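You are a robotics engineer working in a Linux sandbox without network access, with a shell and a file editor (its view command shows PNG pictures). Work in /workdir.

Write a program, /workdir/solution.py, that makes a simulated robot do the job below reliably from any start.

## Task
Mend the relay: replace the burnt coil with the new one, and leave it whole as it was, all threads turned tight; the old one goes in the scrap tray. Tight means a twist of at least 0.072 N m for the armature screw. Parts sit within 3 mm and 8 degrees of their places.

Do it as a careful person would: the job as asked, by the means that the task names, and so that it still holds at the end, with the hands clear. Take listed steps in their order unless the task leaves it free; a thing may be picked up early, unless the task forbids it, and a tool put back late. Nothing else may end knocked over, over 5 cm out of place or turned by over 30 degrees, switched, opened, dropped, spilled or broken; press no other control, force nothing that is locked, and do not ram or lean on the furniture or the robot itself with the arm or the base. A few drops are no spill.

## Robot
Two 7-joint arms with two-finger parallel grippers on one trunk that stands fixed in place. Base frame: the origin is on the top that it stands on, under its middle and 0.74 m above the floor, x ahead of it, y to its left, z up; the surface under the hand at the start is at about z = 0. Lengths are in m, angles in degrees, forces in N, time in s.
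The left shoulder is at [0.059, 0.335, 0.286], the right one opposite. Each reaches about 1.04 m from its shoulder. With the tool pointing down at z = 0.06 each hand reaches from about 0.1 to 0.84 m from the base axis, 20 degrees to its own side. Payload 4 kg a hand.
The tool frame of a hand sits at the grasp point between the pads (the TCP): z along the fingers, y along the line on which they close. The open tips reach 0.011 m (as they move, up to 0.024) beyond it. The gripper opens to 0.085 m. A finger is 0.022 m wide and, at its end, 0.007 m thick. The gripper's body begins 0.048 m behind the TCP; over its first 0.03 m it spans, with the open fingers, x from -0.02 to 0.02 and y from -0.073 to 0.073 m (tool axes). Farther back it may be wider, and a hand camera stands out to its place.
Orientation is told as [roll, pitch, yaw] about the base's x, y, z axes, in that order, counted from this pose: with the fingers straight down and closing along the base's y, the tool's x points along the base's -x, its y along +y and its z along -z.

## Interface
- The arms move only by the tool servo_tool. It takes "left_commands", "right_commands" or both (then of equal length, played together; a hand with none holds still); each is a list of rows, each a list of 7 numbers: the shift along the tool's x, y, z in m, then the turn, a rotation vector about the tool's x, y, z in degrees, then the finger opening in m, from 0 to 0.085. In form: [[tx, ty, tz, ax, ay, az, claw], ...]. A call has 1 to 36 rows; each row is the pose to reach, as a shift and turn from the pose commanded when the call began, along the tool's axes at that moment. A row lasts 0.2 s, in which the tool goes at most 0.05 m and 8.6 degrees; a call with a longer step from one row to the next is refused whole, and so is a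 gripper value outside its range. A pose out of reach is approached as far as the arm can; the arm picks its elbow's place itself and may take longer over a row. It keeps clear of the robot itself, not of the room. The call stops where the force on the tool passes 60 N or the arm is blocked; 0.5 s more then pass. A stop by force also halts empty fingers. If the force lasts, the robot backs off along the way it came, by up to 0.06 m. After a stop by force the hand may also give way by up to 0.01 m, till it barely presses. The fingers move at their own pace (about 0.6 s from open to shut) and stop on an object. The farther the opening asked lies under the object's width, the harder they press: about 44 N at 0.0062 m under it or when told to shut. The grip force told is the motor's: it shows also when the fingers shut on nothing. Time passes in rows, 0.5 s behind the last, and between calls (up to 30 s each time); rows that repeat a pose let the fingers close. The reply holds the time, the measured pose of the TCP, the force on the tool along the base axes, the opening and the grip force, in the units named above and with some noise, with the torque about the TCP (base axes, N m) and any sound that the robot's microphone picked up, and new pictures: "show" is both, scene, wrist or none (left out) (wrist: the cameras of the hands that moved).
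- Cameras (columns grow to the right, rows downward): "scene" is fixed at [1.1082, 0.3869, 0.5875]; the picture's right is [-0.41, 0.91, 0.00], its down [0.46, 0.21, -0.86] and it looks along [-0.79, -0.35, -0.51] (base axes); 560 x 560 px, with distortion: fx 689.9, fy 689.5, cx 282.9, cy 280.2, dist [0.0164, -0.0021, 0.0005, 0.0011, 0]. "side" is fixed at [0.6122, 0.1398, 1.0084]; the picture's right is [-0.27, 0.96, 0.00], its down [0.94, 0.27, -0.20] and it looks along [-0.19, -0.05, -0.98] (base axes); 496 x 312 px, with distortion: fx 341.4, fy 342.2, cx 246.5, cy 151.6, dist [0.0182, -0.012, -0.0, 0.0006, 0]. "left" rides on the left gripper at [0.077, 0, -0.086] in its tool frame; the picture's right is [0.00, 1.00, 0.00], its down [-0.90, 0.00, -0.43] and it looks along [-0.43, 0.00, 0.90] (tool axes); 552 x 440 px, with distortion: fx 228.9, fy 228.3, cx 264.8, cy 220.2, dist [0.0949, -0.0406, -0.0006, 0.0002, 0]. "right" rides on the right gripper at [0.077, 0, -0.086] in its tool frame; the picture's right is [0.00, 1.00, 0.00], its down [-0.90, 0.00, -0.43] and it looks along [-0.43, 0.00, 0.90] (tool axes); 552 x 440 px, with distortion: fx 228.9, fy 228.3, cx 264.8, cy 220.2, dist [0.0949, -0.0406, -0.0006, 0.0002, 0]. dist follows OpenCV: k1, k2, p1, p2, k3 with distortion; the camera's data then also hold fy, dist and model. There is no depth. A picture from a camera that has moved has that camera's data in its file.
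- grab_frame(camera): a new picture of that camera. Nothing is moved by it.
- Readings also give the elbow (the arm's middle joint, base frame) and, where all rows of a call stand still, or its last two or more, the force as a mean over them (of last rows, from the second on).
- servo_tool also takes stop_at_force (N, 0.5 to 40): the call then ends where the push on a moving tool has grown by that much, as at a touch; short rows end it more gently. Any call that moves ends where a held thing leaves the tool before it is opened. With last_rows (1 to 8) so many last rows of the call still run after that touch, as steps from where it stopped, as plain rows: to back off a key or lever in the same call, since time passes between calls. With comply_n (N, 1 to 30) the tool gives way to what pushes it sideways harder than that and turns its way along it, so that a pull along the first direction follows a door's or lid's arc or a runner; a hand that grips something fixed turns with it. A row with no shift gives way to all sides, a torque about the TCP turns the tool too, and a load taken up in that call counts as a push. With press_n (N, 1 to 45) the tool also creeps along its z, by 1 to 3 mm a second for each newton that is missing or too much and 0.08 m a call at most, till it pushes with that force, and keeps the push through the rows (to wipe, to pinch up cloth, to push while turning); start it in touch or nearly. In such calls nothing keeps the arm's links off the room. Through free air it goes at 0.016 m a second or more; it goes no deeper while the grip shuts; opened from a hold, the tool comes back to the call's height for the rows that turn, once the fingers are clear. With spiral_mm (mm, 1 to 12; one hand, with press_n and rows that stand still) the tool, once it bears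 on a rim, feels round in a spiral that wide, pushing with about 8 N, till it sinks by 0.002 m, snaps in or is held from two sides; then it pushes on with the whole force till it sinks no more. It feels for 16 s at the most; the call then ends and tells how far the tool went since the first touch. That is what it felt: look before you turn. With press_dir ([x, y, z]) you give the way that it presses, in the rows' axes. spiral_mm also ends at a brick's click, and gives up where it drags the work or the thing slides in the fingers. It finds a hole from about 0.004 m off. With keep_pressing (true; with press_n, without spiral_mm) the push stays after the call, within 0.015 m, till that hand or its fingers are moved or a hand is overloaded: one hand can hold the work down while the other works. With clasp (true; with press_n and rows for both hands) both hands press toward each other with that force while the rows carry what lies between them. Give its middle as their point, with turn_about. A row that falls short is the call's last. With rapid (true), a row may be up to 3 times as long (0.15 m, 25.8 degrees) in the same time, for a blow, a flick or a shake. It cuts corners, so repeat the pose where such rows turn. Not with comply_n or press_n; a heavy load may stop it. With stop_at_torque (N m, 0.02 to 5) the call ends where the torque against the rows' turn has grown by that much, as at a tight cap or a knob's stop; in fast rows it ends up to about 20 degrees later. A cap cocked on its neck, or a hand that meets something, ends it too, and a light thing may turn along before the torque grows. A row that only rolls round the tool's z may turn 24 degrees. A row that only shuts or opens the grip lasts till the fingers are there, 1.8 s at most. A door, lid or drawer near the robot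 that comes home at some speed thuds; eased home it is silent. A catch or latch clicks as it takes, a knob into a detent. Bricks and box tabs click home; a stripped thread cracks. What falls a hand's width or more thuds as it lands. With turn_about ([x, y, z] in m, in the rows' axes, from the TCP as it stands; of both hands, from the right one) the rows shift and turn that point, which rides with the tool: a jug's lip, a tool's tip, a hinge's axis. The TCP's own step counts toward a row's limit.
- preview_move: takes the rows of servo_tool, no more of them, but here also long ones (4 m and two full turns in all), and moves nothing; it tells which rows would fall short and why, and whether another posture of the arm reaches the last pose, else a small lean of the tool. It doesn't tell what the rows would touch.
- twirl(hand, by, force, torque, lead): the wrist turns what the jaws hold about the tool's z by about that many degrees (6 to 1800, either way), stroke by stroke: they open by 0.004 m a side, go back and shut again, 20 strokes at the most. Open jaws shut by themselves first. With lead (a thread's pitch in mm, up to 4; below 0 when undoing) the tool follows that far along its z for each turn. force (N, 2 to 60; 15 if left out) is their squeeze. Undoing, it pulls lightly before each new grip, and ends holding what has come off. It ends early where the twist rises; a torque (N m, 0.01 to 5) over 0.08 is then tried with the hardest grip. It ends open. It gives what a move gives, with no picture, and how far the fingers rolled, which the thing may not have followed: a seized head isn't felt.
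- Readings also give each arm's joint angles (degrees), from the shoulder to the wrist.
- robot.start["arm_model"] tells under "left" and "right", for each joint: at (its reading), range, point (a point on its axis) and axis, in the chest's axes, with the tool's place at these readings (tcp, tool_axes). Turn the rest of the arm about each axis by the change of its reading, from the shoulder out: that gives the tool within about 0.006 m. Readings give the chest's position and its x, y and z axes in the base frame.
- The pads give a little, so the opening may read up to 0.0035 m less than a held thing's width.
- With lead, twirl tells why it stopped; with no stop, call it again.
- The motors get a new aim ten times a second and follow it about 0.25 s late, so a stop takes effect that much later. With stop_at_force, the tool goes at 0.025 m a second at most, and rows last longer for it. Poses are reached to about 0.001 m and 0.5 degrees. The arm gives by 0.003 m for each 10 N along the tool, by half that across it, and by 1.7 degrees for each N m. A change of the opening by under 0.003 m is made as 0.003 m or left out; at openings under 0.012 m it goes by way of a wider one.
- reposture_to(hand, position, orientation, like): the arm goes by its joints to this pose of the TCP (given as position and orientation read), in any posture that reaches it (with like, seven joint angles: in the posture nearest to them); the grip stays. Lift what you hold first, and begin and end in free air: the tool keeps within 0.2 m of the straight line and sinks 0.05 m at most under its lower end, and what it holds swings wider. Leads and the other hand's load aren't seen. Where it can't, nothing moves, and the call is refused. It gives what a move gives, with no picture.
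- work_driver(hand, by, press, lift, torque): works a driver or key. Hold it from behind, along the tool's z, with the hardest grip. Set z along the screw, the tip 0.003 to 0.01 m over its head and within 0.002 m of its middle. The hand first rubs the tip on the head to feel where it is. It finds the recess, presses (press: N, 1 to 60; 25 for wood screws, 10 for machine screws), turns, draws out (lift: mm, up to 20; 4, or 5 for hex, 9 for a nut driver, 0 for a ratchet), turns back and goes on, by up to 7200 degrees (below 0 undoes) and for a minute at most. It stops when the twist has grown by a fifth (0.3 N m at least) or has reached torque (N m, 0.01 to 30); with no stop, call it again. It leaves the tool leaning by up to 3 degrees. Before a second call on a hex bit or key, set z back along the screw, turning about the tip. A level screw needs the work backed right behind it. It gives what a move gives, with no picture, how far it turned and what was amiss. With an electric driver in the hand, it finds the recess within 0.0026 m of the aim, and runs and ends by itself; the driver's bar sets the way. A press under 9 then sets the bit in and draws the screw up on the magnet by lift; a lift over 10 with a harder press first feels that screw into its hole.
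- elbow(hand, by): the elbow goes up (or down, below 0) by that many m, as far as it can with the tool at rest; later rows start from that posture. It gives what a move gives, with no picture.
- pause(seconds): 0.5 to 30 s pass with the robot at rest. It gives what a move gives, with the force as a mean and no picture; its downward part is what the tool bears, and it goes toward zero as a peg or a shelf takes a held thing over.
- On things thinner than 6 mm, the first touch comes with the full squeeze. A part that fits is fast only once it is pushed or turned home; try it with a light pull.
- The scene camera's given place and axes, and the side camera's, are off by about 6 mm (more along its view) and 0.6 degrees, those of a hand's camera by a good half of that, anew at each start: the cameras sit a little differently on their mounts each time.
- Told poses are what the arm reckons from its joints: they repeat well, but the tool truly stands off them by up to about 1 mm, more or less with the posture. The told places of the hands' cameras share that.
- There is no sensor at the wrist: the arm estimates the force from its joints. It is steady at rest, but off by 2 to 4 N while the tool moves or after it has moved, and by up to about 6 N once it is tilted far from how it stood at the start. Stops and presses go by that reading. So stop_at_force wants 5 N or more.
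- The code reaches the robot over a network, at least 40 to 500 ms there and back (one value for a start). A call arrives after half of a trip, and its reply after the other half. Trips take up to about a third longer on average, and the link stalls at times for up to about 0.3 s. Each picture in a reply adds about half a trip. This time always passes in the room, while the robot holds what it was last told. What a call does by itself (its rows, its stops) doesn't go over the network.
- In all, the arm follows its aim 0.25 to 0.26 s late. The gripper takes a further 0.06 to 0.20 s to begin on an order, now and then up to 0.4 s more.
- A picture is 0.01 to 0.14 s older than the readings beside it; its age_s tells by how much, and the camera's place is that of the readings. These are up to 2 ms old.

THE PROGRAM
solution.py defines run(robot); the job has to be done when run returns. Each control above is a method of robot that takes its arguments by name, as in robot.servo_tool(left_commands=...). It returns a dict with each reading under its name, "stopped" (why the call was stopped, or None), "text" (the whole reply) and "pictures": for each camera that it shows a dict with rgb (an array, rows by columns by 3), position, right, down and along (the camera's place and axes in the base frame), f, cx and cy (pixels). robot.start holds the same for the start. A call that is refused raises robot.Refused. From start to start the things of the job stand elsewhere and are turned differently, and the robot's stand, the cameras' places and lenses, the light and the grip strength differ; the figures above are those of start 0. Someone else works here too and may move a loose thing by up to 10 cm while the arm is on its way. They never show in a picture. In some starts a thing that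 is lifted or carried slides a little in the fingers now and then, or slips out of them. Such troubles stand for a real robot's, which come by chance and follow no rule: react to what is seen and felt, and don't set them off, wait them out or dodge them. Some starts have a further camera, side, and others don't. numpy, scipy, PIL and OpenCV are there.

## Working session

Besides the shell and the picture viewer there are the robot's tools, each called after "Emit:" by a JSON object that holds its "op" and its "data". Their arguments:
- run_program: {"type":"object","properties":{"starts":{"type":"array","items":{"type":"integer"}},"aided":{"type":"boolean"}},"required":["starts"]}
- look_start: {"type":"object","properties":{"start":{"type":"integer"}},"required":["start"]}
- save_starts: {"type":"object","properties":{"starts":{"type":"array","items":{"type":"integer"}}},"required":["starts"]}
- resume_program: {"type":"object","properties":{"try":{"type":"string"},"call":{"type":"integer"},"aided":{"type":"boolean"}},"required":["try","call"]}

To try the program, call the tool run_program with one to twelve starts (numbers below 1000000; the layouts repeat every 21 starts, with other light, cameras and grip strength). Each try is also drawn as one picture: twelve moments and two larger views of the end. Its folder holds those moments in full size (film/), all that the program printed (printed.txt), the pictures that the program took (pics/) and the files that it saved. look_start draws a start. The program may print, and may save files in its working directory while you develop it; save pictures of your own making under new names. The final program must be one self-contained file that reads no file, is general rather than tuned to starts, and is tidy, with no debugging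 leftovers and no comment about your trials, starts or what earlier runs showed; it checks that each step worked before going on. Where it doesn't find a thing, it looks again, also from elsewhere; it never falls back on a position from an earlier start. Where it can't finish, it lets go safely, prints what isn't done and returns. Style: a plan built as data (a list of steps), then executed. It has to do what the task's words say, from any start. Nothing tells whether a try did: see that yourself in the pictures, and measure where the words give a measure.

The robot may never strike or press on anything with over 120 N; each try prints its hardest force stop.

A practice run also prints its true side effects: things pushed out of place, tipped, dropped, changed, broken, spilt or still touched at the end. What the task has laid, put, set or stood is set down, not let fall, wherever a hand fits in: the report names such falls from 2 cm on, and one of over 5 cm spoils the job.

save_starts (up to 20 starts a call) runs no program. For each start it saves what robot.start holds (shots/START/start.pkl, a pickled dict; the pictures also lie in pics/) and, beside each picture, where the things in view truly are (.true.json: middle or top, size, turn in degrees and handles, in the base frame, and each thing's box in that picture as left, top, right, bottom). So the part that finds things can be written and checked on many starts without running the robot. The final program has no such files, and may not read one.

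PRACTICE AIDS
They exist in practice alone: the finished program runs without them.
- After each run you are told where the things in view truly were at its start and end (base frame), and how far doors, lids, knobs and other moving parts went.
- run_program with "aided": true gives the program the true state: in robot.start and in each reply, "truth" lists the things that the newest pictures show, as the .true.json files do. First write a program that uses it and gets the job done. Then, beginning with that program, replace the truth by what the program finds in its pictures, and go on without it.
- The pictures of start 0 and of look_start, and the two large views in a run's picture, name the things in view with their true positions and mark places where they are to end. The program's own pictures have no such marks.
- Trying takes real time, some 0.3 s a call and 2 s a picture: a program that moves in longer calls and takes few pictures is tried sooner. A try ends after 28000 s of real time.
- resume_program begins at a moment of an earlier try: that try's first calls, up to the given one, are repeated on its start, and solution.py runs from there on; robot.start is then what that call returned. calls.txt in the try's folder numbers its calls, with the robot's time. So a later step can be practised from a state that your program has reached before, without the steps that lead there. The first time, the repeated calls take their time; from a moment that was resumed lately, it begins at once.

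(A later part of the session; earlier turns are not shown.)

```bash
cd /workdir && ls -la . dev runs && cat dev/p1.py
```

```text
.:
total 4300
drwxr-xr-x  8 agent agent    4096 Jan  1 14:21 .
drwxr-xr-x 22 root  root     4096 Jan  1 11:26 ..
drwxr-xr-x  2 agent agent    4096 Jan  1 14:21 __pycache__
drwxr-xr-x  2 agent agent    4096 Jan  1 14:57 dev
-rw-r--r--  1 agent agent 2265589 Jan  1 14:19 m.png
-rw-r--r--  1 agent agent 2074694 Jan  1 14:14 m1.png
-rw-r--r--  1 agent agent     713 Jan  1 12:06 montage.py
drwxr-xr-x  2 agent agent    4096 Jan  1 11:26 pics
drwxr-xr-x 22 agent agent    4096 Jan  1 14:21 runs
drwxr-xr-x 22 agent agent    4096 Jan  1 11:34 shots
-rw-r--r--  1 agent agent   18098 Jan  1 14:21 solution.py
drwxr-xr-x  3 agent agent    4096 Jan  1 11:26 start0

dev:
total 56
drwxr-xr-x 2 agent agent  4096 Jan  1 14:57 .
drwxr-xr-x 8 agent agent  4096 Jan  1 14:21 ..
-rw-r--r-- 1 agent agent  4289 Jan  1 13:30 base.py
-rw-r--r-- 1 agent agent  2952 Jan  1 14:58 kin.py
-rwxr-xr-x 1 agent agent    62 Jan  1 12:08 mk.sh
-rw-r--r-- 1 agent agent 18098 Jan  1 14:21 p1.py
-rwxr-xr-x 1 agent agent   807 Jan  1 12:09 v.py
-rw-r--r-- 1 agent agent  7512 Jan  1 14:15 vis0.py

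runs:
total 88
drwxr-xr-x 22 agent agent 4096 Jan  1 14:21 .
drwxr-xr-x  8 agent agent 4096 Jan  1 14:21 ..
drwxr-xr-x  4 agent agent 4096 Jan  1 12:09 002_start0
drwxr-xr-x  4 agent agent 4096 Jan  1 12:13 003_start0
drwxr-xr-x  4 agent agent 4096 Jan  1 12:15 004_start0
drwxr-xr-x  4 agent agent 4096 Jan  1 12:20 005_start0
drwxr-xr-x  4 agent agent 4096 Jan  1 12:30 006_start0
drwxr-xr-x  4 agent agent 4096 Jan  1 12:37 007_start0
drwxr-xr-x  4 agent agent 4096 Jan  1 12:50 008_start0
drwxr-xr-x  4 agent agent 4096 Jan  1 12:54 009_start0
drwxr-xr-x  4 agent agent 4096 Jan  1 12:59 010_start0
drwxr-xr-x  4 agent agent 4096 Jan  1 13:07 011_start0
drwxr-xr-x  4 agent agent 4096 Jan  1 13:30 012_start0
drwxr-xr-x  4 agent agent 4096 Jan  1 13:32 013_start0
drwxr-xr-x  4 agent agent 4096 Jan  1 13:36 014_start0
drwxr-xr-x  4 agent agent 4096 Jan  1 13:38 015_start0
drwxr-xr-x  4 agent agent 4096 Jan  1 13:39 016_start0
drwxr-xr-x  4 agent agent 4096 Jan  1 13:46 017_start0
drwxr-xr-x  4 agent agent 4096 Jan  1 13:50 018_start0
drwxr-xr-x  4 agent agent 4096 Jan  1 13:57 019_start2
drwxr-xr-x  4 agent agent 4096 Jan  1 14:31 020_start0
drwxr-xr-x  4 agent agent 4096 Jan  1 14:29 020_start16
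import math, pickle, json
import numpy as np, cv2
from scipy.spatial.transform import Rotation
np.set_printoptions(precision=4,suppress=True,linewidth=200)
DOWN=np.diag([-1.,1.,-1.])
def vec(*v): return np.array(v,float)
def rot(*v): return Rotation.from_rotvec(np.radians(v)).as_matrix()
def rotvec(R): return np.degrees(Rotation.from_matrix(R).as_rotvec())
def frame(p=(0,0,0),R=np.eye(3)):
    T=np.eye(4); T[:3,:3]=R; T[:3,3]=p; return T
def shift(x=0,y=0,z=0): return frame((x,y,z))
def turn(x=0,y=0,z=0): return frame(R=rot(x,y,z))
def inv(T): return frame(-T[:3,:3].T@T[:3,3],T[:3,:3].T)
def apply(T,P): return np.asarray(P)@T[:3,:3].T+T[:3,3]
def ori(r=0,p=0,y=0): return Rotation.from_euler('xyz',[r,p,y],degrees=True).as_matrix()@DOWN
def heading(T): return math.degrees(math.atan2(T[1,0],T[0,0]))
def wrap(a,period=360): return (a+period/2)%period-period/2
class Lost(Exception): pass
class Stuck(Exception): pass
class Link:
    def __init__(s,robot): s.robot=robot; s.readings=robot.start; s.truth={}; s.n=0; s.calls=0; s.rest={}; s.held={}; s.tag=''; s.note(robot.start); s.elb=0
    def call(s,name,**k):
        rep=getattr(s.robot,name)(**k); s.calls+=1
        if 'left_position' in rep: s.readings=rep
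        s.note(rep)
        if 'left_position' in rep:
            s.elb=min(s.elb,rep['right_elbow'][1])
            odd=[l for l in rep['text'].split('\n') if not l.startswith(('left_','right_','chest','time_s','stopped in','picture','truth')) and 'joints allow' not in l and l.strip()]
            if odd and not 'stop_at_force' in k or any('heard' in l for l in odd): s.log('TEXT',[l[:140] for l in odd])
        return rep
    def log(s,*a): print(f"[{s.calls} t{s.readings['time_s']} {s.tag}]",*a)
    def note(s,rep):
        t=rep.get('truth') or []
        if isinstance(t,dict): t=t['things']
        for x in t:
            if 'centre' not in x: continue
            n=x['name']; s.truth[n]=x; c=vec(*x['centre'])
            if n in s.held:
                h=s.held[n]; R=s.readings; o=apply(inv(frame(R[h+'_position'],ori(*R[h+'_orientation']))),c)
                old=s.rest.get((n,h))
                if old is None or np.abs(o-old).max()>.002:
                    s.log('INHAND' if old is None else 'SLIDE',n,h,(o*1e3).round(1),'' if old is None else ((o-old)*1e3).round(1),'yaw',x['yaw'],'tilt',x['tilt']); s.rest[n,h]=o
                s.rest.pop(n,None)
            else:
                s.rest.pop((n,'left'),None); s.rest.pop((n,'right'),None); old=s.rest.get(n)
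                if old is None or np.abs(c-old).max()>.004:
                    if old is not None and n!='armature screw': s.log('MOVED',n,old,'->',c,'yaw',x['yaw'],'tilt',x['tilt'])
                    s.rest[n]=c
class Hand:
    def __init__(s,link,side): s.link=link; s.side=side; s.claw=.085; s.held=0
    def read(s,k): return s.link.readings[f'{s.side}_{k}']
    @property
    def pose(s): return frame(s.read('position'),ori(*s.read('orientation')))
    @property
    def width(s): return s.read('gripper_width')
    def send(s,steps,**k):
        rows=[[float(v) for v in (*D[:3,3],*rotvec(D[:3,:3]),s.claw)] for D in steps]
        rep=s.link.call('servo_tool',**{s.side+'_commands':rows},**k)
        if s.held and s.width<s.held-.005:
            s.link.log('LOST',s.side,s.width,rep['stopped']); s.held=0; raise Lost()
        return rep
    def path(s,goals,step,deg):
        at=s.pose; wrist=s.read('joint angles')[6]; sense=1 if s.side=='left' else -1; out=[]
        for goal in goals:
            R=at[:3,:3].T@goal[:3,:3]
            roll=math.degrees(math.atan2(R[1,0]-R[0,1],R[0,0]+R[1,1]))
            swing=rotvec(R@rot(0,0,-roll))
            if abs(wrist+sense*roll)>215: roll-=math.copysign(360,roll)
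            wrist+=sense*roll; d=goal[:3,3]-at[:3,3]
            n=math.ceil(1.3*max(np.linalg.norm(d)/step,math.hypot(np.linalg.norm(swing),roll)/deg,.5))
            for i in range(1,n+1):
                u=i/n; u-=.3*math.sin(2*math.pi*u)/(2*math.pi)
                out.append(frame(at[:3,3]+u*d,at[:3,:3]@rot(*(u*swing))@rot(0,0,u*roll)))
            at=goal
        return out
    def move(s,*goals,step=None,deg=8,still=0,**k):
        step=step or (.025 if s.held else .045)
        path=s.path(goals,step,deg)+[goals[-1]]*still; base=s.pose; show=k.pop('show',None)
        while path:
            n=1
            while n<min(36,len(path)) and np.linalg.norm(rotvec(base[:3,:3].T@path[n][:3,:3]))<170: n+=1
            part,path=path[:n],path[n:]
            rep=s.send([inv(base)@T for T in part],**k,**({'show':show} if show and not path else {})); base=part[-1]
            if rep['stopped']: break
        if not k:
            E=inv(goals[-1])@s.pose
            if np.linalg.norm(E[:3,3])>.004 or np.linalg.norm(rotvec(E[:3,:3]))>2: s.link.log('SHORT',s.side,E[:3,3],rotvec(E[:3,:3]),s.read('joint angles'),rep['stopped'])
        return rep
    def settle(s,goal,point=(0,0,0),tol=.0003):
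        for i in range(4):
            e=apply(goal,point)-apply(s.pose,point)
            if np.linalg.norm(e)<tol: break
            s.send([frame(s.pose[:3,:3].T@e)]*3)
        return i,np.linalg.norm(e)
    def slide(s,d,step=.01,**k):
        d=s.pose[:3,:3].T@vec(*d); n=min(36,max(1,math.ceil(np.linalg.norm(d)/step)))
        return s.send([frame(d*i/n) for i in range(1,n+1)],**k)
    def grip(s,w):
        s.claw=w; s.held=0; s.send([np.eye(4)]*2)
    def look(s,name,*goals):
        rep=s.move(*goals,still=2,show='wrist') if goals else s.send([np.eye(4)],show='wrist')
        pic=dict(rep['pictures'][s.side]); L=s.link; L.n+=1
        pic['rgb']=cv2.imencode('.png',pic['rgb'])[1]
        pickle.dump(dict(pic=pic,side=s.side,last={k:v for k,v in L.readings.items() if k not in('pictures','text','truth')},truth=dict(L.truth)),open(f'S_{L.n:03d}_{name}.pkl','wb'))
    def say(s,*a): s.link.log(*a,s.side,s.read('position'),s.read('orientation'),'F',s.read('wrist_force'),'Tz',s.read('wrist_torque')[2],'w',s.width,'q',s.read('joint angles'),'el',s.read('elbow'))
def aimed(target,dist,R):
    return frame(vec(*target)-dist*(R@vec(-.43,0,.903))-R@vec(.077,0,-.086),R)
def down(p,yaw=0,pitch=0): return frame(p,ori(0,pitch,yaw))
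UP=lambda h: shift(z=h)
DRV='cross screwdriver'
class Job:
    def __init__(s,robot):
        s.k=Link(robot); s.L=Hand(s.k,'left'); s.R=Hand(s.k,'right'); s.T=s.k.truth
    def tc(s,n): return vec(*s.T[n]['centre'])
    def tt(s,*ns):
        for n in ns: t=s.T[n]; s.k.log('TRUE',n,t['centre'],t['yaw'],t['tilt'],t['foot_top_z'])
    def rel(s,x,y,z): return s.c+vec(x,y,z)
    def survey(s):
        L,R=s.L,s.R
        s.c=s.tc('relay cover')*[1,1,0]
        s.park=frame((.27,-.3,.42),ori(0,0,-90))
        R.move(UP(.42-R.pose[2,3])@R.pose,s.park); R.say('park')
        L.look('survey_near',down((.3,s.c[1]+.06,.33)))
        L.look('survey_far',down((s.c[0]+.15,s.c[1]+.08,.28)))
        for i,(y,p,d) in enumerate([(0,10,.25),(90,10,.19),(180,10,.19),(180,10,.3),(90,10,.3),(0,10,.19)]):
            L.look(f'cal{i}',aimed(s.rel(0,0,.04),d,ori(0,p,y)))
        s.spots={'relay cover':s.rel(.07,.2,0),'relay armature':s.rel(.0,.09,0),'coil':s.rel(-.07,.17,0)}
    def take(s,name,G,opening,width,lift,h=None,above=.05):
        h=h or s.L; h.claw=opening
        pre=G@shift(z=-above)
        h.look('pre_'+name,pre)
        if np.linalg.norm(s.tc(name)-s.seen)>.004: s.k.log('RELOOK',name); raise Lost()
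        h.move(G@shift(z=-.012),step=.02); h.move(G,step=.006,still=1); h.settle(G,tol=.0005)
        h.grip(0); h.say('grip '+name)
        if abs(h.width-width)>.004: h.grip(opening); h.slide((0,0,.06),.02); raise Lost()
        h.held=h.width; s.k.held[name]=h.side
        if name in('relay cover','relay armature'): h.look('grip_'+name)
        rep=h.slide((0,0,.01),.002); h.say('lifted')
        h.look('held_'+name,UP(lift)@G)
    def put(s,name,G,opening,h=None,over=.012,back=.06):
        h=h or s.L
        h.move(UP(over)@G,still=1); rep=h.slide((0,0,-over-.012),.001,stop_at_force=5); h.say('down',(h.pose[2,3]-G[2,3]).round(4),bool(rep['stopped']))
        s.k.held.pop(name,None); h.grip(opening); h.move(h.pose@shift(z=-back),step=.02); s.tt(name)
    def retry(s,f,name):
        for i in range(3):
            try: return f()
            except Lost:
                s.k.held.clear()
                for h in(s.L,s.R): h.held=0; h.claw=.085; h.move(UP(max(0,.25-h.pose[2,3]))@h.pose)
                s.R.move(UP(.42-s.R.pose[2,3])@s.R.pose,s.park)
                s.k.note(s.k.robot.grab_frame(camera='scene'))
                s.L.look('lost',down(s.rel(-.05,.08,.3)))
                s.tt(name,'armature screw')
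                p=s.tc(name)
                if p[2]<-.01: raise Stuck('fell off')
                for j,y in enumerate((0,90)): s.L.look(f'lost{j}',aimed(p,.24,ori(0,0,y)))
                s.L.move(down(s.rel(0,.08,.25)))
                if name!=DRV and s.T[name]['tilt']>20: raise Stuck('tipped '+name)
        raise Stuck(name)
    def cover_off(s):
        n='relay cover'; L=s.L; s.seen=s.tc(n)
        G=down(s.seen+[0,0,.015],wrap(s.T[n]['yaw'],180))
        s.take(n,G,.085,.055,.08 if s.seen[2]>.05 else .03)
        P=down(s.spots[n]+[0,0,.051]); L.move(down((*P[:2,3],L.pose[2,3]))); s.put(n,P,.085)
        L.look('parked_cover')
    def handover_poses(s):
        H=vec(np.clip(s.c[0]-.17,.29,.37),s.c[1]+.04,.19)
        give=frame(H,rot(0,0,20)@rot(45,0,0)@ori(0,0,90))
        R2=give[:3,:3]@rot(0,-3.3,0); d=R2[:,0]
        take=frame(H+.0125*give[:3,2]-.047*d,np.array([np.cross(R2[:,2],d),R2[:,2],d]).T)
        return give,take
    def fetch(s):
        L,R=s.L,s.R; t=s.T[DRV]; s.seen=s.tc(DRV); yaw=t['yaw']
        standby=down(s.rel(.02,.17,.28))
        L.claw=.05; L.move(UP(max(0,.2-L.pose[2,3]))@L.pose,standby)
        G=down(s.seen*[1,1,0]+rot(0,0,yaw)@vec(-.019,0,.026),yaw+180)
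        if not hasattr(s,'home'): s.home=G
        R.claw=.085; R.look('drv_far',down((.27,-.05,.36),yaw+180),UP(.14)@G); R.say('over driver')
        s.take(DRV,G,.06,.028,.05,R)
        give,take=s.handover_poses()
        R.move(UP(.19-R.pose[2,3])@R.pose,give,still=1); R.settle(give); R.say('give')
        L.look('pre_take',take@shift(z=-.1)); L.say('pre take')
        L.move(take@shift(z=-.01),step=.02); L.move(take,step=.005,still=1); L.settle(take); L.grip(0); L.say('taken'); L.held=L.width
        s.k.held[DRV]='left'; R.grip(.06)
        R.claw=.06; R.look('tip0',give@shift(z=-.07),give@shift(.06,0,-.07))
        for a in(90,180):
            L.move(take@turn(z=-a),still=2); R.look(f'tip{a}')
        R.move(give@shift(0,0,-.12),down((.3,-.12,.4),150),s.park); R.say('park')
        s.tip=vec(0,0,.168)
    def give_back(s):
        L,R=s.L,s.R; give,take=s.handover_poses()
        L.slide((0,0,.03),.01)
        t2=take@shift(z=.168-s.tip[2])
        L.move(frame(t2[:3,3]+[0,0,.08],L.pose[:3,:3]),t2,still=1); L.settle(t2); L.say('offer')
        R.claw=.06; R.look('pre_back',down((.3,-.12,.4),150),give@shift(z=-.09))
        R.move(give@shift(z=-.01),step=.02); R.move(give,step=.005,still=1); R.settle(give); R.grip(0); R.held=R.width; R.say('back')
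        s.k.held[DRV]='right'; L.grip(.05); L.move(t2@shift(z=-.1),step=.03); L.move(down(s.rel(.02,.17,.28)))
        R.move(frame(s.home[:3,3]+[0,0,.14],s.home[:3,:3])); s.put(DRV,s.home,.06,R)
        R.look('laid',UP(.14)@s.home); R.move(down((.27,-.05,.36),heading(s.home)+180),s.park)
    def strokes(s,sign,count):
        L=s.L; sc=s.T['armature screw']; xy=s.rel(-.025,0,0); y0=20 if sign<0 else 200
        top=sc['foot_top_z'][1]; good=0; tries=[(0,0),(1,0),(-1,0),(0,1),(0,-1),(2,0),(-2,0),(0,2),(0,-2)]; k=0
        def at(z,yaw): return down(xy+[0,0,z],yaw)@frame(-s.tip)
        L.move(frame(L.pose[:3,3]+[0,0,.08],L.pose[:3,:3]),at(.125,110),at(.125,y0)); L.look('over',at(.1,y0))
        for i in range(count+10):
            top=s.T['armature screw']['foot_top_z'][1]
            o=apply(inv(L.pose),s.tc(DRV)); s.tip=vec(tries[k][0]*1e-3,tries[k][1]*1e-3,o[2]+.1023)
            G=at(top+.003,y0); L.move(G,step=.01,still=1); st=L.settle(G,s.tip)
            if i in(0,1,7): L.look(f'hover{i}')
            rep=L.slide((0,0,-.008),.0007,stop_at_force=5); zt=apply(L.pose,s.tip); a0=s.T['armature screw']['yaw']
            if not rep['stopped']: s.k.log('no touch',zt); k=(k+1)%9; continue
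            kw=dict(stop_at_torque=.3) if sign>0 else {}
            y1=heading(L.pose)
            rep=L.send([np.eye(4)]*2+[turn(z=sign*179.9*j/22) for j in range(1,23)],press_n=6,turn_about=[float(v) for v in s.tip],**kw)
            ze=apply(L.pose,s.tip); d=(-sign*(s.T['armature screw']['yaw']-a0))%360; ty=L.read('wrist_torque')[2]
            s.k.log(f'stroke {i} k{k} settle {st[0]} {st[1]*1e3:.1f} L{s.tip[2]:.4f} touch',((zt-xy)*1e3).round(1),'end',((ze-xy)*1e3).round(1),'d',d,'top',s.T['armature screw']['foot_top_z'][1],'F',L.read('wrist_force'),'Tz',ty,'q',L.read('joint angles')[2::4],(rep['stopped'] or '')[:60])
            if rep['stopped']:
                s.k.call('pause',seconds=.6); L.say('tight'); s.tt('armature screw'); L.slide((0,0,.012),.003); return
            if i==0: L.look('seated')
            if 60<d<300: good+=1
            else: k=(k+1)%9
            L.slide((0,0,.007),.003)
            if good>=count: return
            L.move(at(top+.004,110),at(top+.004,y0),deg=8.5)
        raise Stuck('strokes')
    def undo(s):
        s.fetch(); s.strokes(-1,15); s.give_back()
    def tighten(s):
        s.fetch(); s.strokes(1,20); s.give_back()
    def armature_off(s):
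        n='relay armature'; L=s.L; s.seen=s.tc(n); yaw=wrap(s.T[n]['yaw']-180)
        G=down(s.seen*[1,1,0]+rot(0,0,yaw)@vec(.006,0,s.T[n]['foot_top_z'][0]+.0255),yaw)
        L.look('loose',down(s.rel(0,0,.17)))
        s.take(n,G,.045,.022,.022)
        P=down(s.spots[n]+[0,0,.0255]); L.move(down((*P[:2,3],L.pose[2,3]))); s.put(n,P,.045); s.tt('armature screw')
        L.look('parked_arm')
    def burnt_out(s):
        n='burnt coil'; L=s.L; s.seen=s.tc(n)
        L.move(down((*L.pose[:2,3],.15)))
        G=down(s.seen+[0,0,.019]); s.take(n,G,.055,.034,.062 if s.seen[2]>.045 else .1)
        t=s.tc('scrap tray'); yaw=wrap(s.T['scrap tray']['yaw'],180); p=t+rot(0,0,yaw)@vec(.02,0,0)
        hy=yaw if t[0]>.2 else yaw+180
        L.move(down(s.rel(-.09,0,.14)),down((max(p[0],.28),p[1],.14),hy)); L.look('over_tray',down((p[0],p[1],.14),hy)); L.say('tray')
        s.put(n,down((p[0],p[1],.044),hy),.05,back=.1); L.look('in_tray')
        L.move(down((max(p[0],.3),p[1]+.03,.2),hy),down(s.rel(0,.05,.22)))
    def stage(s):
        n='coil'; L=s.L; s.seen=k=s.tc(n)
        r=k[:2]-[.059,.335]; far=np.linalg.norm(r); pitch=-float(np.clip((far-.66)*190,0,45)); yaw=math.degrees(math.atan2(r[1],r[0]))*min(1,-pitch/15)
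        R=ori(0,pitch,yaw); L.claw=.085
        L.look('coil_far',aimed(k,.27,ori(0,min(pitch,-5),yaw))); s.tt(n); s.k.log('pitch',pitch,yaw)
        G=frame(k+[0,0,.012],R)@shift(z=-.006)
        s.take(n,G,.06,.034,.05)
        H=inv(frame(s.tc(n)-[0,0,.021],rot(0,0,wrap(s.T[n]['yaw'],90))))@L.pose
        P=frame(s.spots[n])@H
        L.move(UP(.15-L.pose[2,3])@L.pose,UP(.15-P[2,3])@P); L.say('stage'); s.put(n,P,.06)
    def coil_in(s):
        n='coil'; L=s.L; s.seen=k=s.tc(n); y=wrap(s.T[n]['yaw'],90); L.claw=.085
        L.move(UP(.16-L.pose[2,3])@L.pose)
        for i,(a,p,d) in enumerate([(0,-33,.17),(45,-33,.17),(90,-33,.19)]): L.look(f'tabs{i}',aimed(k,d,ori(0,p,y+a)))
        y=wrap(s.T[n]['yaw']-45,180)+45
        L.move(down(k+[0,0,.12],y))
        G=down(k+[0,0,.005],y); s.take(n,G,.06,.036,.03)
        P=down(s.rel(.006,0,.058))
        L.move(down((*L.pose[:2,3],.12)),UP(.062)@P); L.look('coil_over'); s.tt(n)
        G=UP(.048)@P; L.move(G,step=.01,still=1); L.settle(G,(0,0,.026))
        for i in range(2):
            rep=L.slide((0,0,-.028),.001,stop_at_force=6); L.say('insert',bool(rep['stopped'])); s.tt(n)
            if rep['stopped']: break
        if L.pose[2,3]>P[2,3]+.003:
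            rep=L.send([np.eye(4)]*3,press_n=8,spiral_mm=4); L.say('spiral',rep['stopped']); s.tt(n)
        s.k.held.pop(n); L.grip(.055); L.slide((0,0,.08),.02); s.tt(n); L.claw=.085
        L.look('coil_seated'); L.look('coil_side',frame(s.rel(.01,.1,.12),rot(-35,0,0)@ori()))
        L.move(down(s.rel(0,.09,.15)))
    def armature_on(s):
        n='relay armature'; L=s.L; s.seen=s.tc(n); yaw=wrap(s.T[n]['yaw']-180)
        G=down(s.seen*[1,1,0]+rot(0,0,yaw)@vec(.006,0,.0255),yaw)
        L.look('arm_far',UP(.11)@G)
        s.take(n,G,.045,.022,.1)
        o=apply(inv(L.pose),s.tc(n)); P=down(s.rel(.008,0,.1025))
        if abs(o[0]-.006)>.0015: P=P@shift(.006-o[0])
        L.look('arm_over',UP(.022)@P); G=UP(.012)@P; L.move(G,step=.005,still=1); L.settle(G,(.033,0,.03))
        s.put(n,P,.045); s.tt('armature screw'); L.look('arm_seated')
    def cover_on(s):
        n='relay cover'; L=s.L; s.seen=s.tc(n); L.claw=.085
        G=down(s.seen+[0,0,.015],wrap(s.T[n]['yaw'],180))
        L.look('cover_far',UP(.14)@G)
        s.take(n,G,.085,.055,.104)
        o=apply(inv(L.pose),s.tc(n)); P=down(s.rel(0,0,.075))
        if abs(o[0])>.0015: P=P@shift(-o[0])
        L.look('cover_over',UP(.08)@P); G=UP(.014)@P; L.move(G,step=.008,still=1); L.settle(G,(0,0,.05)); L.look('cover_low')
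        rep=L.slide((0,0,-.02),.001,stop_at_force=6); L.say('cover touch',bool(rep['stopped'])); s.tt(n)
        for f in(15,30,45):
            rep=L.send([np.eye(4)]*5,press_n=f); L.say('press',f); s.tt(n)
        s.k.held.pop(n); L.grip(.085); L.slide((0,0,.1),.02); L.look('done'); s.tt(n,'coil','relay armature','armature screw','burnt coil',DRV)
PLAN=[('survey',None),('cover_off','relay cover'),('undo',DRV),('armature_off','relay armature'),('burnt_out','burnt coil'),('stage','coil'),('coil_in','coil'),('armature_on','relay armature'),('tighten',DRV),('cover_on','relay cover')]
def run(robot):
    j=Job(robot)
    try:
        for step,name in PLAN:
            j.k.tag=step; j.retry(getattr(j,step),name)
    except Stuck as e: print('STUCK',e)
    print('END',j.k.calls,j.k.readings['time_s'],'elbow',j.k.elb)
```

```bash
cd /workdir && cat dev/kin.py && cat dev/vis0.py && cat shots/0/pics/*left.true.json | head -150
```

```text
import numpy as np, pickle, math
from scipy.spatial.transform import Rotation
np.set_printoptions(precision=3,suppress=True,linewidth=200)
DOWN=np.diag([-1.,1.,-1.])
def ori(r=0,p=0,y=0): return Rotation.from_euler('xyz',[r,p,y],degrees=True).as_matrix()@DOWN
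def frame(p=(0,0,0),R=np.eye(3)):
    T=np.eye(4); T[:3,:3]=R; T[:3,3]=p; return T
def rodr(a,t):
    K=np.array([[0,-a[2],a[1]],[a[2],0,-a[0]],[-a[1],a[0],0]]); return np.eye(3)+math.sin(t)*K+(1-math.cos(t))*K@K
def logR(R):
    w=np.array([R[2,1]-R[1,2],R[0,2]-R[2,0],R[1,0]-R[0,1]])/2; s=np.linalg.norm(w)
    return w*math.atan2(s,(np.trace(R)-1)/2)/max(s,1e-12)
class Arm:
    def __init__(s,st,h):
        m=st['arm_model'][h]; c=np.array(st['chest position']); s.at=np.radians(m['at']); s.lim=np.radians(m['range'])
        s.p=np.array(m['point'])+c; s.a=np.array(m['axis']); s.a/=np.linalg.norm(s.a,axis=1)[:,None]
        U,_,V=np.linalg.svd(np.array(m['tool_axes']).T); s.T=frame(np.array(m['tcp'])+c,U@V); s.q=s.at.copy(); s.h=h
    def fk(s,q):
        R=np.eye(3); t=np.zeros(3); P=[];A=[]
        for i in range(7):
            P.append(R@s.p[i]+t); A.append(R@s.a[i]); Ri=rodr(s.a[i],q[i]-s.at[i]); t=t+R@(s.p[i]-Ri@s.p[i]); R=R@Ri
        return frame(t,R)@s.T,np.array(P),np.array(A)
    def step(s,q,G,W=np.ones(7),it=4):
        for k in range(it):
            T,P,A=s.fk(q); e=np.r_[G[:3,3]-T[:3,3],.3*logR(G[:3,:3]@T[:3,:3].T)]
            if np.abs(e).max()<2e-5: break
            J=np.vstack([np.cross(A,T[:3,3]-P).T,.3*A.T]); w=1/np.array(W,float)
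            for j in range(4):
                d=w*(J.T@np.linalg.solve((J*w)@J.T+1e-4*np.eye(6),e)); bad=((q+d<s.lim[:,0])|(q+d>s.lim[:,1]))&(w>0)
                if not bad.any(): break
                w=w*~bad
            q=np.clip(q+d*min(1,.3/max(np.abs(d).max(),1e-9)),s.lim[:,0],s.lim[:,1])
        return q
    def line(s,q,G,W=np.ones(7),n=40,roll=None):
        T=s.fk(q)[0]; w=logR(T[:3,:3].T@G[:3,:3]); a=np.linalg.norm(w)
        for i in range(1,n+1): q=s.step(q,frame(T[:3,3]+(G[:3,3]-T[:3,3])*i/n,T[:3,:3]@rodr(w/max(a,1e-9),a*i/n)),W)
        return q
def start(n): return pickle.load(open(f'/workdir/shots/{n}/start.pkl','rb'))
def rot(*v): return Rotation.from_rotvec(np.radians(v)).as_matrix()
def shift(x=0,y=0,z=0): return frame((x,y,z))
def ik(A,G,j3=0):
    w=G[:3,3]-.31*G[:3,2]-A.p[1]; az=math.atan2(w[1],w[0]); sg=-1 if A.h=='left' else 1
    q=np.array([sg*az,.5,0,1.6,0,1.,0]); free=[0,1,3,4,5,6]
    T=A.fk(q)[0]; R=T[:3,:3].T@G[:3,:3]; q[6]=-sg*math.atan2(R[1,0]-R[0,1],R[0,0]+R[1,1])
    for k in range(60):
        q[2]=math.radians(j3)*min(1,k/15)
        T,P,Ax=A.fk(q); e=np.r_[G[:3,3]-T[:3,3],.3*logR(G[:3,:3]@T[:3,:3].T)]
        if k>15 and np.abs(e).max()<1e-5: break
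        J=np.vstack([np.cross(Ax,T[:3,3]-P).T,.3*Ax.T])[:,free]; d=J.T@np.linalg.solve(J@J.T+1e-4*np.eye(6),e); q[free]+=d*min(1,.3/np.abs(d).max())
    q=(q+np.pi)%(2*np.pi)-np.pi
    return q,np.abs(e).max()
import math, pickle, glob
import numpy as np, cv2
from scipy.spatial.transform import Rotation
from scipy.ndimage import map_coordinates
np.set_printoptions(precision=4,suppress=True,linewidth=200)
DOWN=np.diag([-1.,1.,-1.])
def vec(*v): return np.array(v,float)
def rot(v): return Rotation.from_rotvec(np.radians(v)).as_matrix()
def frame(p=(0,0,0),R=np.eye(3)):
    T=np.eye(4); T[:3,:3]=R; T[:3,3]=p; return T
def inv(T): return frame(-T[:3,:3].T@T[:3,3],T[:3,:3].T)
def apply(T,P): return np.asarray(P)@T[:3,:3].T+T[:3,3]
def ori(r=0,p=0,y=0): return Rotation.from_euler('xyz',[r,p,y],degrees=True).as_matrix()@DOWN
def twist(x): return frame(x[:3],rot(x[3:6]))
class View:
    def __init__(s,pic,tool=None):
        s.rgb=pic['rgb'].astype(np.float32)
        U,_,V=np.linalg.svd(np.array([pic['right'],pic['down'],pic['along']]).T)
        s.told=frame(pic['position'],U@V); s.pose=s.told; s.tool=tool
        s.f=vec(pic['f'],pic.get('fy',pic['f'])); s.c=vec(pic['cx'],pic['cy']); s.dist=np.array(pic.get('dist',[0]*5),float)
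    def pix(s,P):
        z=np.maximum(P[...,2],1e-3); x=P[...,0]/z; y=P[...,1]/z; r=np.minimum(x*x+y*y,2.5); k1,k2,p1,p2,k3=s.dist
        g=1+r*(k1+r*(k2+r*k3))
        return np.stack([x*g+2*p1*x*y+p2*(r+2*x*x),y*g+p1*(r+2*y*y)+2*p2*x*y],-1)*s.f+s.c
    def project(s,P): return s.pix(apply(inv(s.pose),P))
    def ray(s,uv):
        K=np.array([[s.f[0],0,s.c[0]],[0,s.f[1],s.c[1]],[0,0,1]])
        q=cv2.undistortPoints(np.array(uv,float).reshape(-1,1,2),K,s.dist).reshape(-1,2)
        return np.c_[q,np.ones(len(q))]@s.pose[:3,:3].T
    def level(s,uv,z):
        d=s.ray(uv); return s.pose[:3,3]+d*((z-s.pose[2,3])/d[:,2:])
def load(run,name,h='left'):
    d=pickle.load(open(glob.glob(f'/workdir/runs/{run}*/S_{name}.pkl')[0],'rb')); L=d['last']
    v=View(d['pic'],frame(L[h+'_position'],ori(*L[h+'_orientation']))); v.truth=d['truth']; v.last=L; v.name=name; v.width=L[h+'_gripper_width']
    return v
class Box:
    def __init__(s,x,y,z,edges=True):
        s.lo,s.hi=np.array([x,y,z],float).T; s.drawn=edges
    def edges(s,eye,gap,n=None):
        P,T=[],[]
        for a in range(3):
            b,c=(a+1)%3,(a+2)%3
            for i,u in ((-1,s.lo[b]),(1,s.hi[b])):
                for j,w in ((-1,s.lo[c]),(1,s.hi[c])):
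                    if i*(eye[b]-u)>0 or j*(eye[c]-w)>0:
                        m=int((s.hi[a]-s.lo[a])/gap+.3)
                        p=np.zeros((m,3)); p[:,a]=s.lo[a]+(s.hi[a]-s.lo[a])*(np.arange(m)+1)/(m+1); p[:,b]=u; p[:,c]=w
                        P.append(p); T.append(np.tile(np.eye(3)[a],(m,1)))
        return np.vstack(P),np.vstack(T)
    def hides(s,P,eye):
        d=eye-P+1e-12; a=(s.lo+2e-5-P)/d; b=(s.hi-2e-5-P)/d
        return np.maximum(np.minimum(a,b).max(1),0)<np.minimum(np.maximum(a,b).min(1),1)
def show(items,cols=3,W=640,fn='/workdir/m.png'):
    """items: (view, uv points list, box)"""
    import sys; sys.path.insert(0,'/workdir')
    from montage import montage
    ims=[];L=[]
    for v,uvs,box in items:
        if box is None:
            a=np.vstack(uvs); c=(a.min(0)+a.max(0))/2; r=(a.max(0)-a.min(0)).max()/2+12
            box=[int(max(0,c[0]-r)),int(max(0,c[1]-r)),int(c[0]+r),int(c[1]+r)]
        x0,y0,x1,y1=box; im=v.rgb[y0:y1,x0:x1,::-1]; k=W/max(im.shape[:2])
        im=cv2.resize(im,None,fx=k,fy=k,interpolation=cv2.INTER_CUBIC); im=(255*(np.clip(im,0,255)/255.)**.75).astype(np.uint8).copy()
        for uv,col in zip(uvs,[(0,255,0),(255,0,255),(255,255,0),(0,0,255)]):
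            for u in uv: cv2.circle(im,(int(((u[0]-x0+.5)*k-.5)*16),int(((u[1]-y0+.5)*k-.5)*16)),20,col,-1,cv2.LINE_AA,4)
        ims.append(im);L.append(getattr(v,'name',''))
    cv2.imwrite(fn,montage(ims,cols,L))
class Cyl:
    """round solid along z"""
    def __init__(s,r,z,at=(0,0),edges=True,rims=(1,1)):
        s.r,s.z,s.at,s.drawn,s.rims=r,z,vec(*at),edges,rims
    def edges(s,eye,gap):
        n=max(8,int(2*np.pi*s.r/gap)); a=2*np.pi*np.arange(n)/n; u=np.c_[np.cos(a),np.sin(a)]; e=eye[:2]-s.at
        P,T=[np.zeros((0,3))],[np.zeros((0,3))]
        for z,i,on in zip(s.z,(-1,1),s.rims):
            if on: P.append(np.c_[s.at+s.r*u,np.full(n,z)]); T.append(np.c_[-u[:,1],u[:,0],np.zeros(n)])
        m=int((s.z[1]-s.z[0])/gap+.3); d=np.linalg.norm(e)
        if d>1.2*s.r:
            for i in (-1,1):
                b=math.atan2(e[1],e[0])+i*math.acos(s.r/d)
                P.append(np.c_[np.tile(s.at+s.r*vec(math.cos(b),math.sin(b)),(m,1)),s.z[0]+(s.z[1]-s.z[0])*(np.arange(m)+1)/(m+1)]); T.append(np.tile(vec(0,0,1),(m,1)))
        return np.vstack(P),np.vstack(T)
    def hides(s,P,eye):
        d=eye-P+1e-12; q=P[:,:2]-s.at; a=(d[:,:2]**2).sum(1); b=(q*d[:,:2]).sum(1); c=(q*q).sum(1)-(s.r-2e-5)**2
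        w=np.sqrt(np.maximum(b*b-a*c,0)); u=(s.z[0]+2e-5-P[:,2])/d[:,2]; v=(s.z[1]-2e-5-P[:,2])/d[:,2]
        return np.maximum.reduce([(-b-w)/a,np.minimum(u,v),0*a])<np.minimum.reduce([(-b+w)/a,np.maximum(u,v),1+0*a])
def sample(img,uv):
    uv=uv.astype(np.float32); sh=uv.shape[:-1]
    return cv2.remap(img,uv.reshape(sh[0],-1,2),None,cv2.INTER_CUBIC,borderMode=cv2.BORDER_REPLICATE).reshape(*sh,-1)
def nearest_edge(v,uv,n,reach):
    if not hasattr(v,'soft'): v.soft=np.sqrt(v.rgb+4)
    s=np.arange(-reach-1.5,reach+1.51,.5); t=np.c_[-n[:,1],n[:,0]]
    pts=uv[:,None,None]+s[None,:,None,None]*n[:,None,None]+vec(-1.5,0,1.5)[None,None,:,None]*t[:,None,None]
    prof=sample(v.soft,pts).mean(2)
    g=np.linalg.norm(prof[:,3:]-prof[:,:-3],axis=2); s=(s[3:]+s[:-3])/2
    mid=g[:,1:-1]; peak=(mid>=g[:,:-2])&(mid>g[:,2:])
    k=np.argmax(np.where(peak,mid*np.exp(-.5*(s[1:-1]/(.6*reach))**2),0),1); i=np.arange(len(k))
    a,b,c=g[i,k],g[i,k+1],g[i,k+2]
    return s[k+1]+.25*(a-c)/np.minimum(a-2*b+c,-1e-6),b*peak[i,k]
def geofit(build,x0,sig,reaches=(5,4,3,2,2,1.5,1.5),gap=.004,verbose=True):
    """build(x)->list of (view,solids,cam_from_part); dev only"""
    x=np.array(x0,float); sig=np.array(sig,float); x0=x.copy()
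    def pts(x,keep=None):
        out=[]
        for k,(v,sol,C) in enumerate(build(x)):
            eye=inv(C)[:3,3]; E=[s.edges(eye,gap) for s in sol if s.drawn]; P=np.vstack([e[0] for e in E]); T=np.vstack([e[1] for e in E])
            uv=v.pix(apply(C,P))
            if keep is None:
                t=v.pix(apply(C,P+1e-3*T))-uv; l=np.linalg.norm(t,axis=1); t/=l[:,None]+1e-9
                ok=~np.any([s.hides(P,eye) for s in sol],0)&(l>.25)&(uv>5).all(1)&(uv<vec(*v.rgb.shape[1::-1])-5).all(1)
                out.append((v,ok,uv[ok],np.c_[t[ok,1],-t[ok,0]]))
            else:
                if len(uv)!=len(keep[k][1]): return None
                out.append(((uv[keep[k][1]]-keep[k][2])*keep[k][3]).sum(1))
        return out if keep is None else np.concatenate(out)
    for reach in reaches:
        K=pts(x); m=[nearest_edge(v,uv,n,reach) for v,ok,uv,n in K]; r=np.concatenate([a for a,b in m]); g=np.concatenate([b for a,b in m])
        J=[]
        for i in range(len(x)):
            for h in (1e-3,-1e-3):
                y=x.copy(); y[i]+=h*sig[i]; d=pts(y,K)
                if d is not None: break
            J.append(d/h if d is not None else 0*r)
        J=np.array(J).T; z=np.zeros(len(x)); w0=np.minimum(g/1.,1)
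        for it in range(6):
            e=r-J@z; w=w0/(1+(e/(.25*reach))**2)**2/.5**2
            z=np.linalg.solve(J.T@(w[:,None]*J)+np.eye(len(x)),J.T@(w*r)-(x-x0)/sig)
        x=x+z*sig
    e=r-J@z
    if verbose: print('n',len(e),'inl',np.mean((abs(e)<.6)&(g>.3)).round(3),'med',np.median(abs(e)).round(3))
    return x,K,m
{"time_s": 0.0, "things": [{"name": "coil", "centre": [0.709, 0.01, 0.029], "size": [0.036, 0.036, 0.042], "yaw": -149.0, "tilt": 0, "foot_top_z": [0.008, 0.05], "box": [181, 279, 196, 305]}, {"name": "relay armature", "centre": [0.452, 0.07, 0.084], "size": [0.07, 0.022, 0.013], "yaw": -180.0, "tilt": 0, "foot_top_z": [0.077, 0.09], "box": [174, 168, 196, 210]}, {"name": "armature screw", "centre": [0.425, 0.07, 0.077], "size": [0.009, 0.009, 0.013], "yaw": -180.0, "tilt": 0, "foot_top_z": [0.071, 0.084], "box": [179, 171, 186, 177]}, {"name": "relay cover", "centre": [0.45, 0.07, 0.06], "size": [0.087, 0.055, 0.072], "yaw": -180.0, "tilt": 0, "foot_top_z": [0.024, 0.096], "box": [157, 154, 213, 218]}, {"name": "burnt coil", "centre": [0.456, 0.07, 0.053], "size": [0.036, 0.036, 0.042], "yaw": -180.0, "tilt": 0, "foot_top_z": [0.032, 0.074], "box": [176, 176, 204, 200]}, {"name": "scrap tray", "top": [0.221, -0.025, 0.004], "size": [0.118, 0.088], "yaw": 161.0}, {"name": "leaflet", "centre": [0.414, -0.254, 0.133], "size": [0.42, 0.193, 0.265], "yaw": -177.0, "tilt": 0, "foot_top_z": [0.0, 0.265], "box": [-51, -18, 105, 334]}, {"name": "cross screwdriver", "centre": [0.232, 0.132, 0.015], "size": [0.204, 0.034, 0.031], "yaw": 0.0, "tilt": 0, "foot_top_z": [0.0, 0.031], "handles": [[0.176, 0.132, 0.015]], "box": [200, -41, 228, 108]}, {"name": "scrap tray", "centre": [0.221, -0.025, 0.015], "size": [0.13, 0.1, 0.03], "yaw": 161.0, "tilt": 0, "foot_top_z":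 [0.0, 0.03], "box": [55, -40, 151, 81]}]}
```

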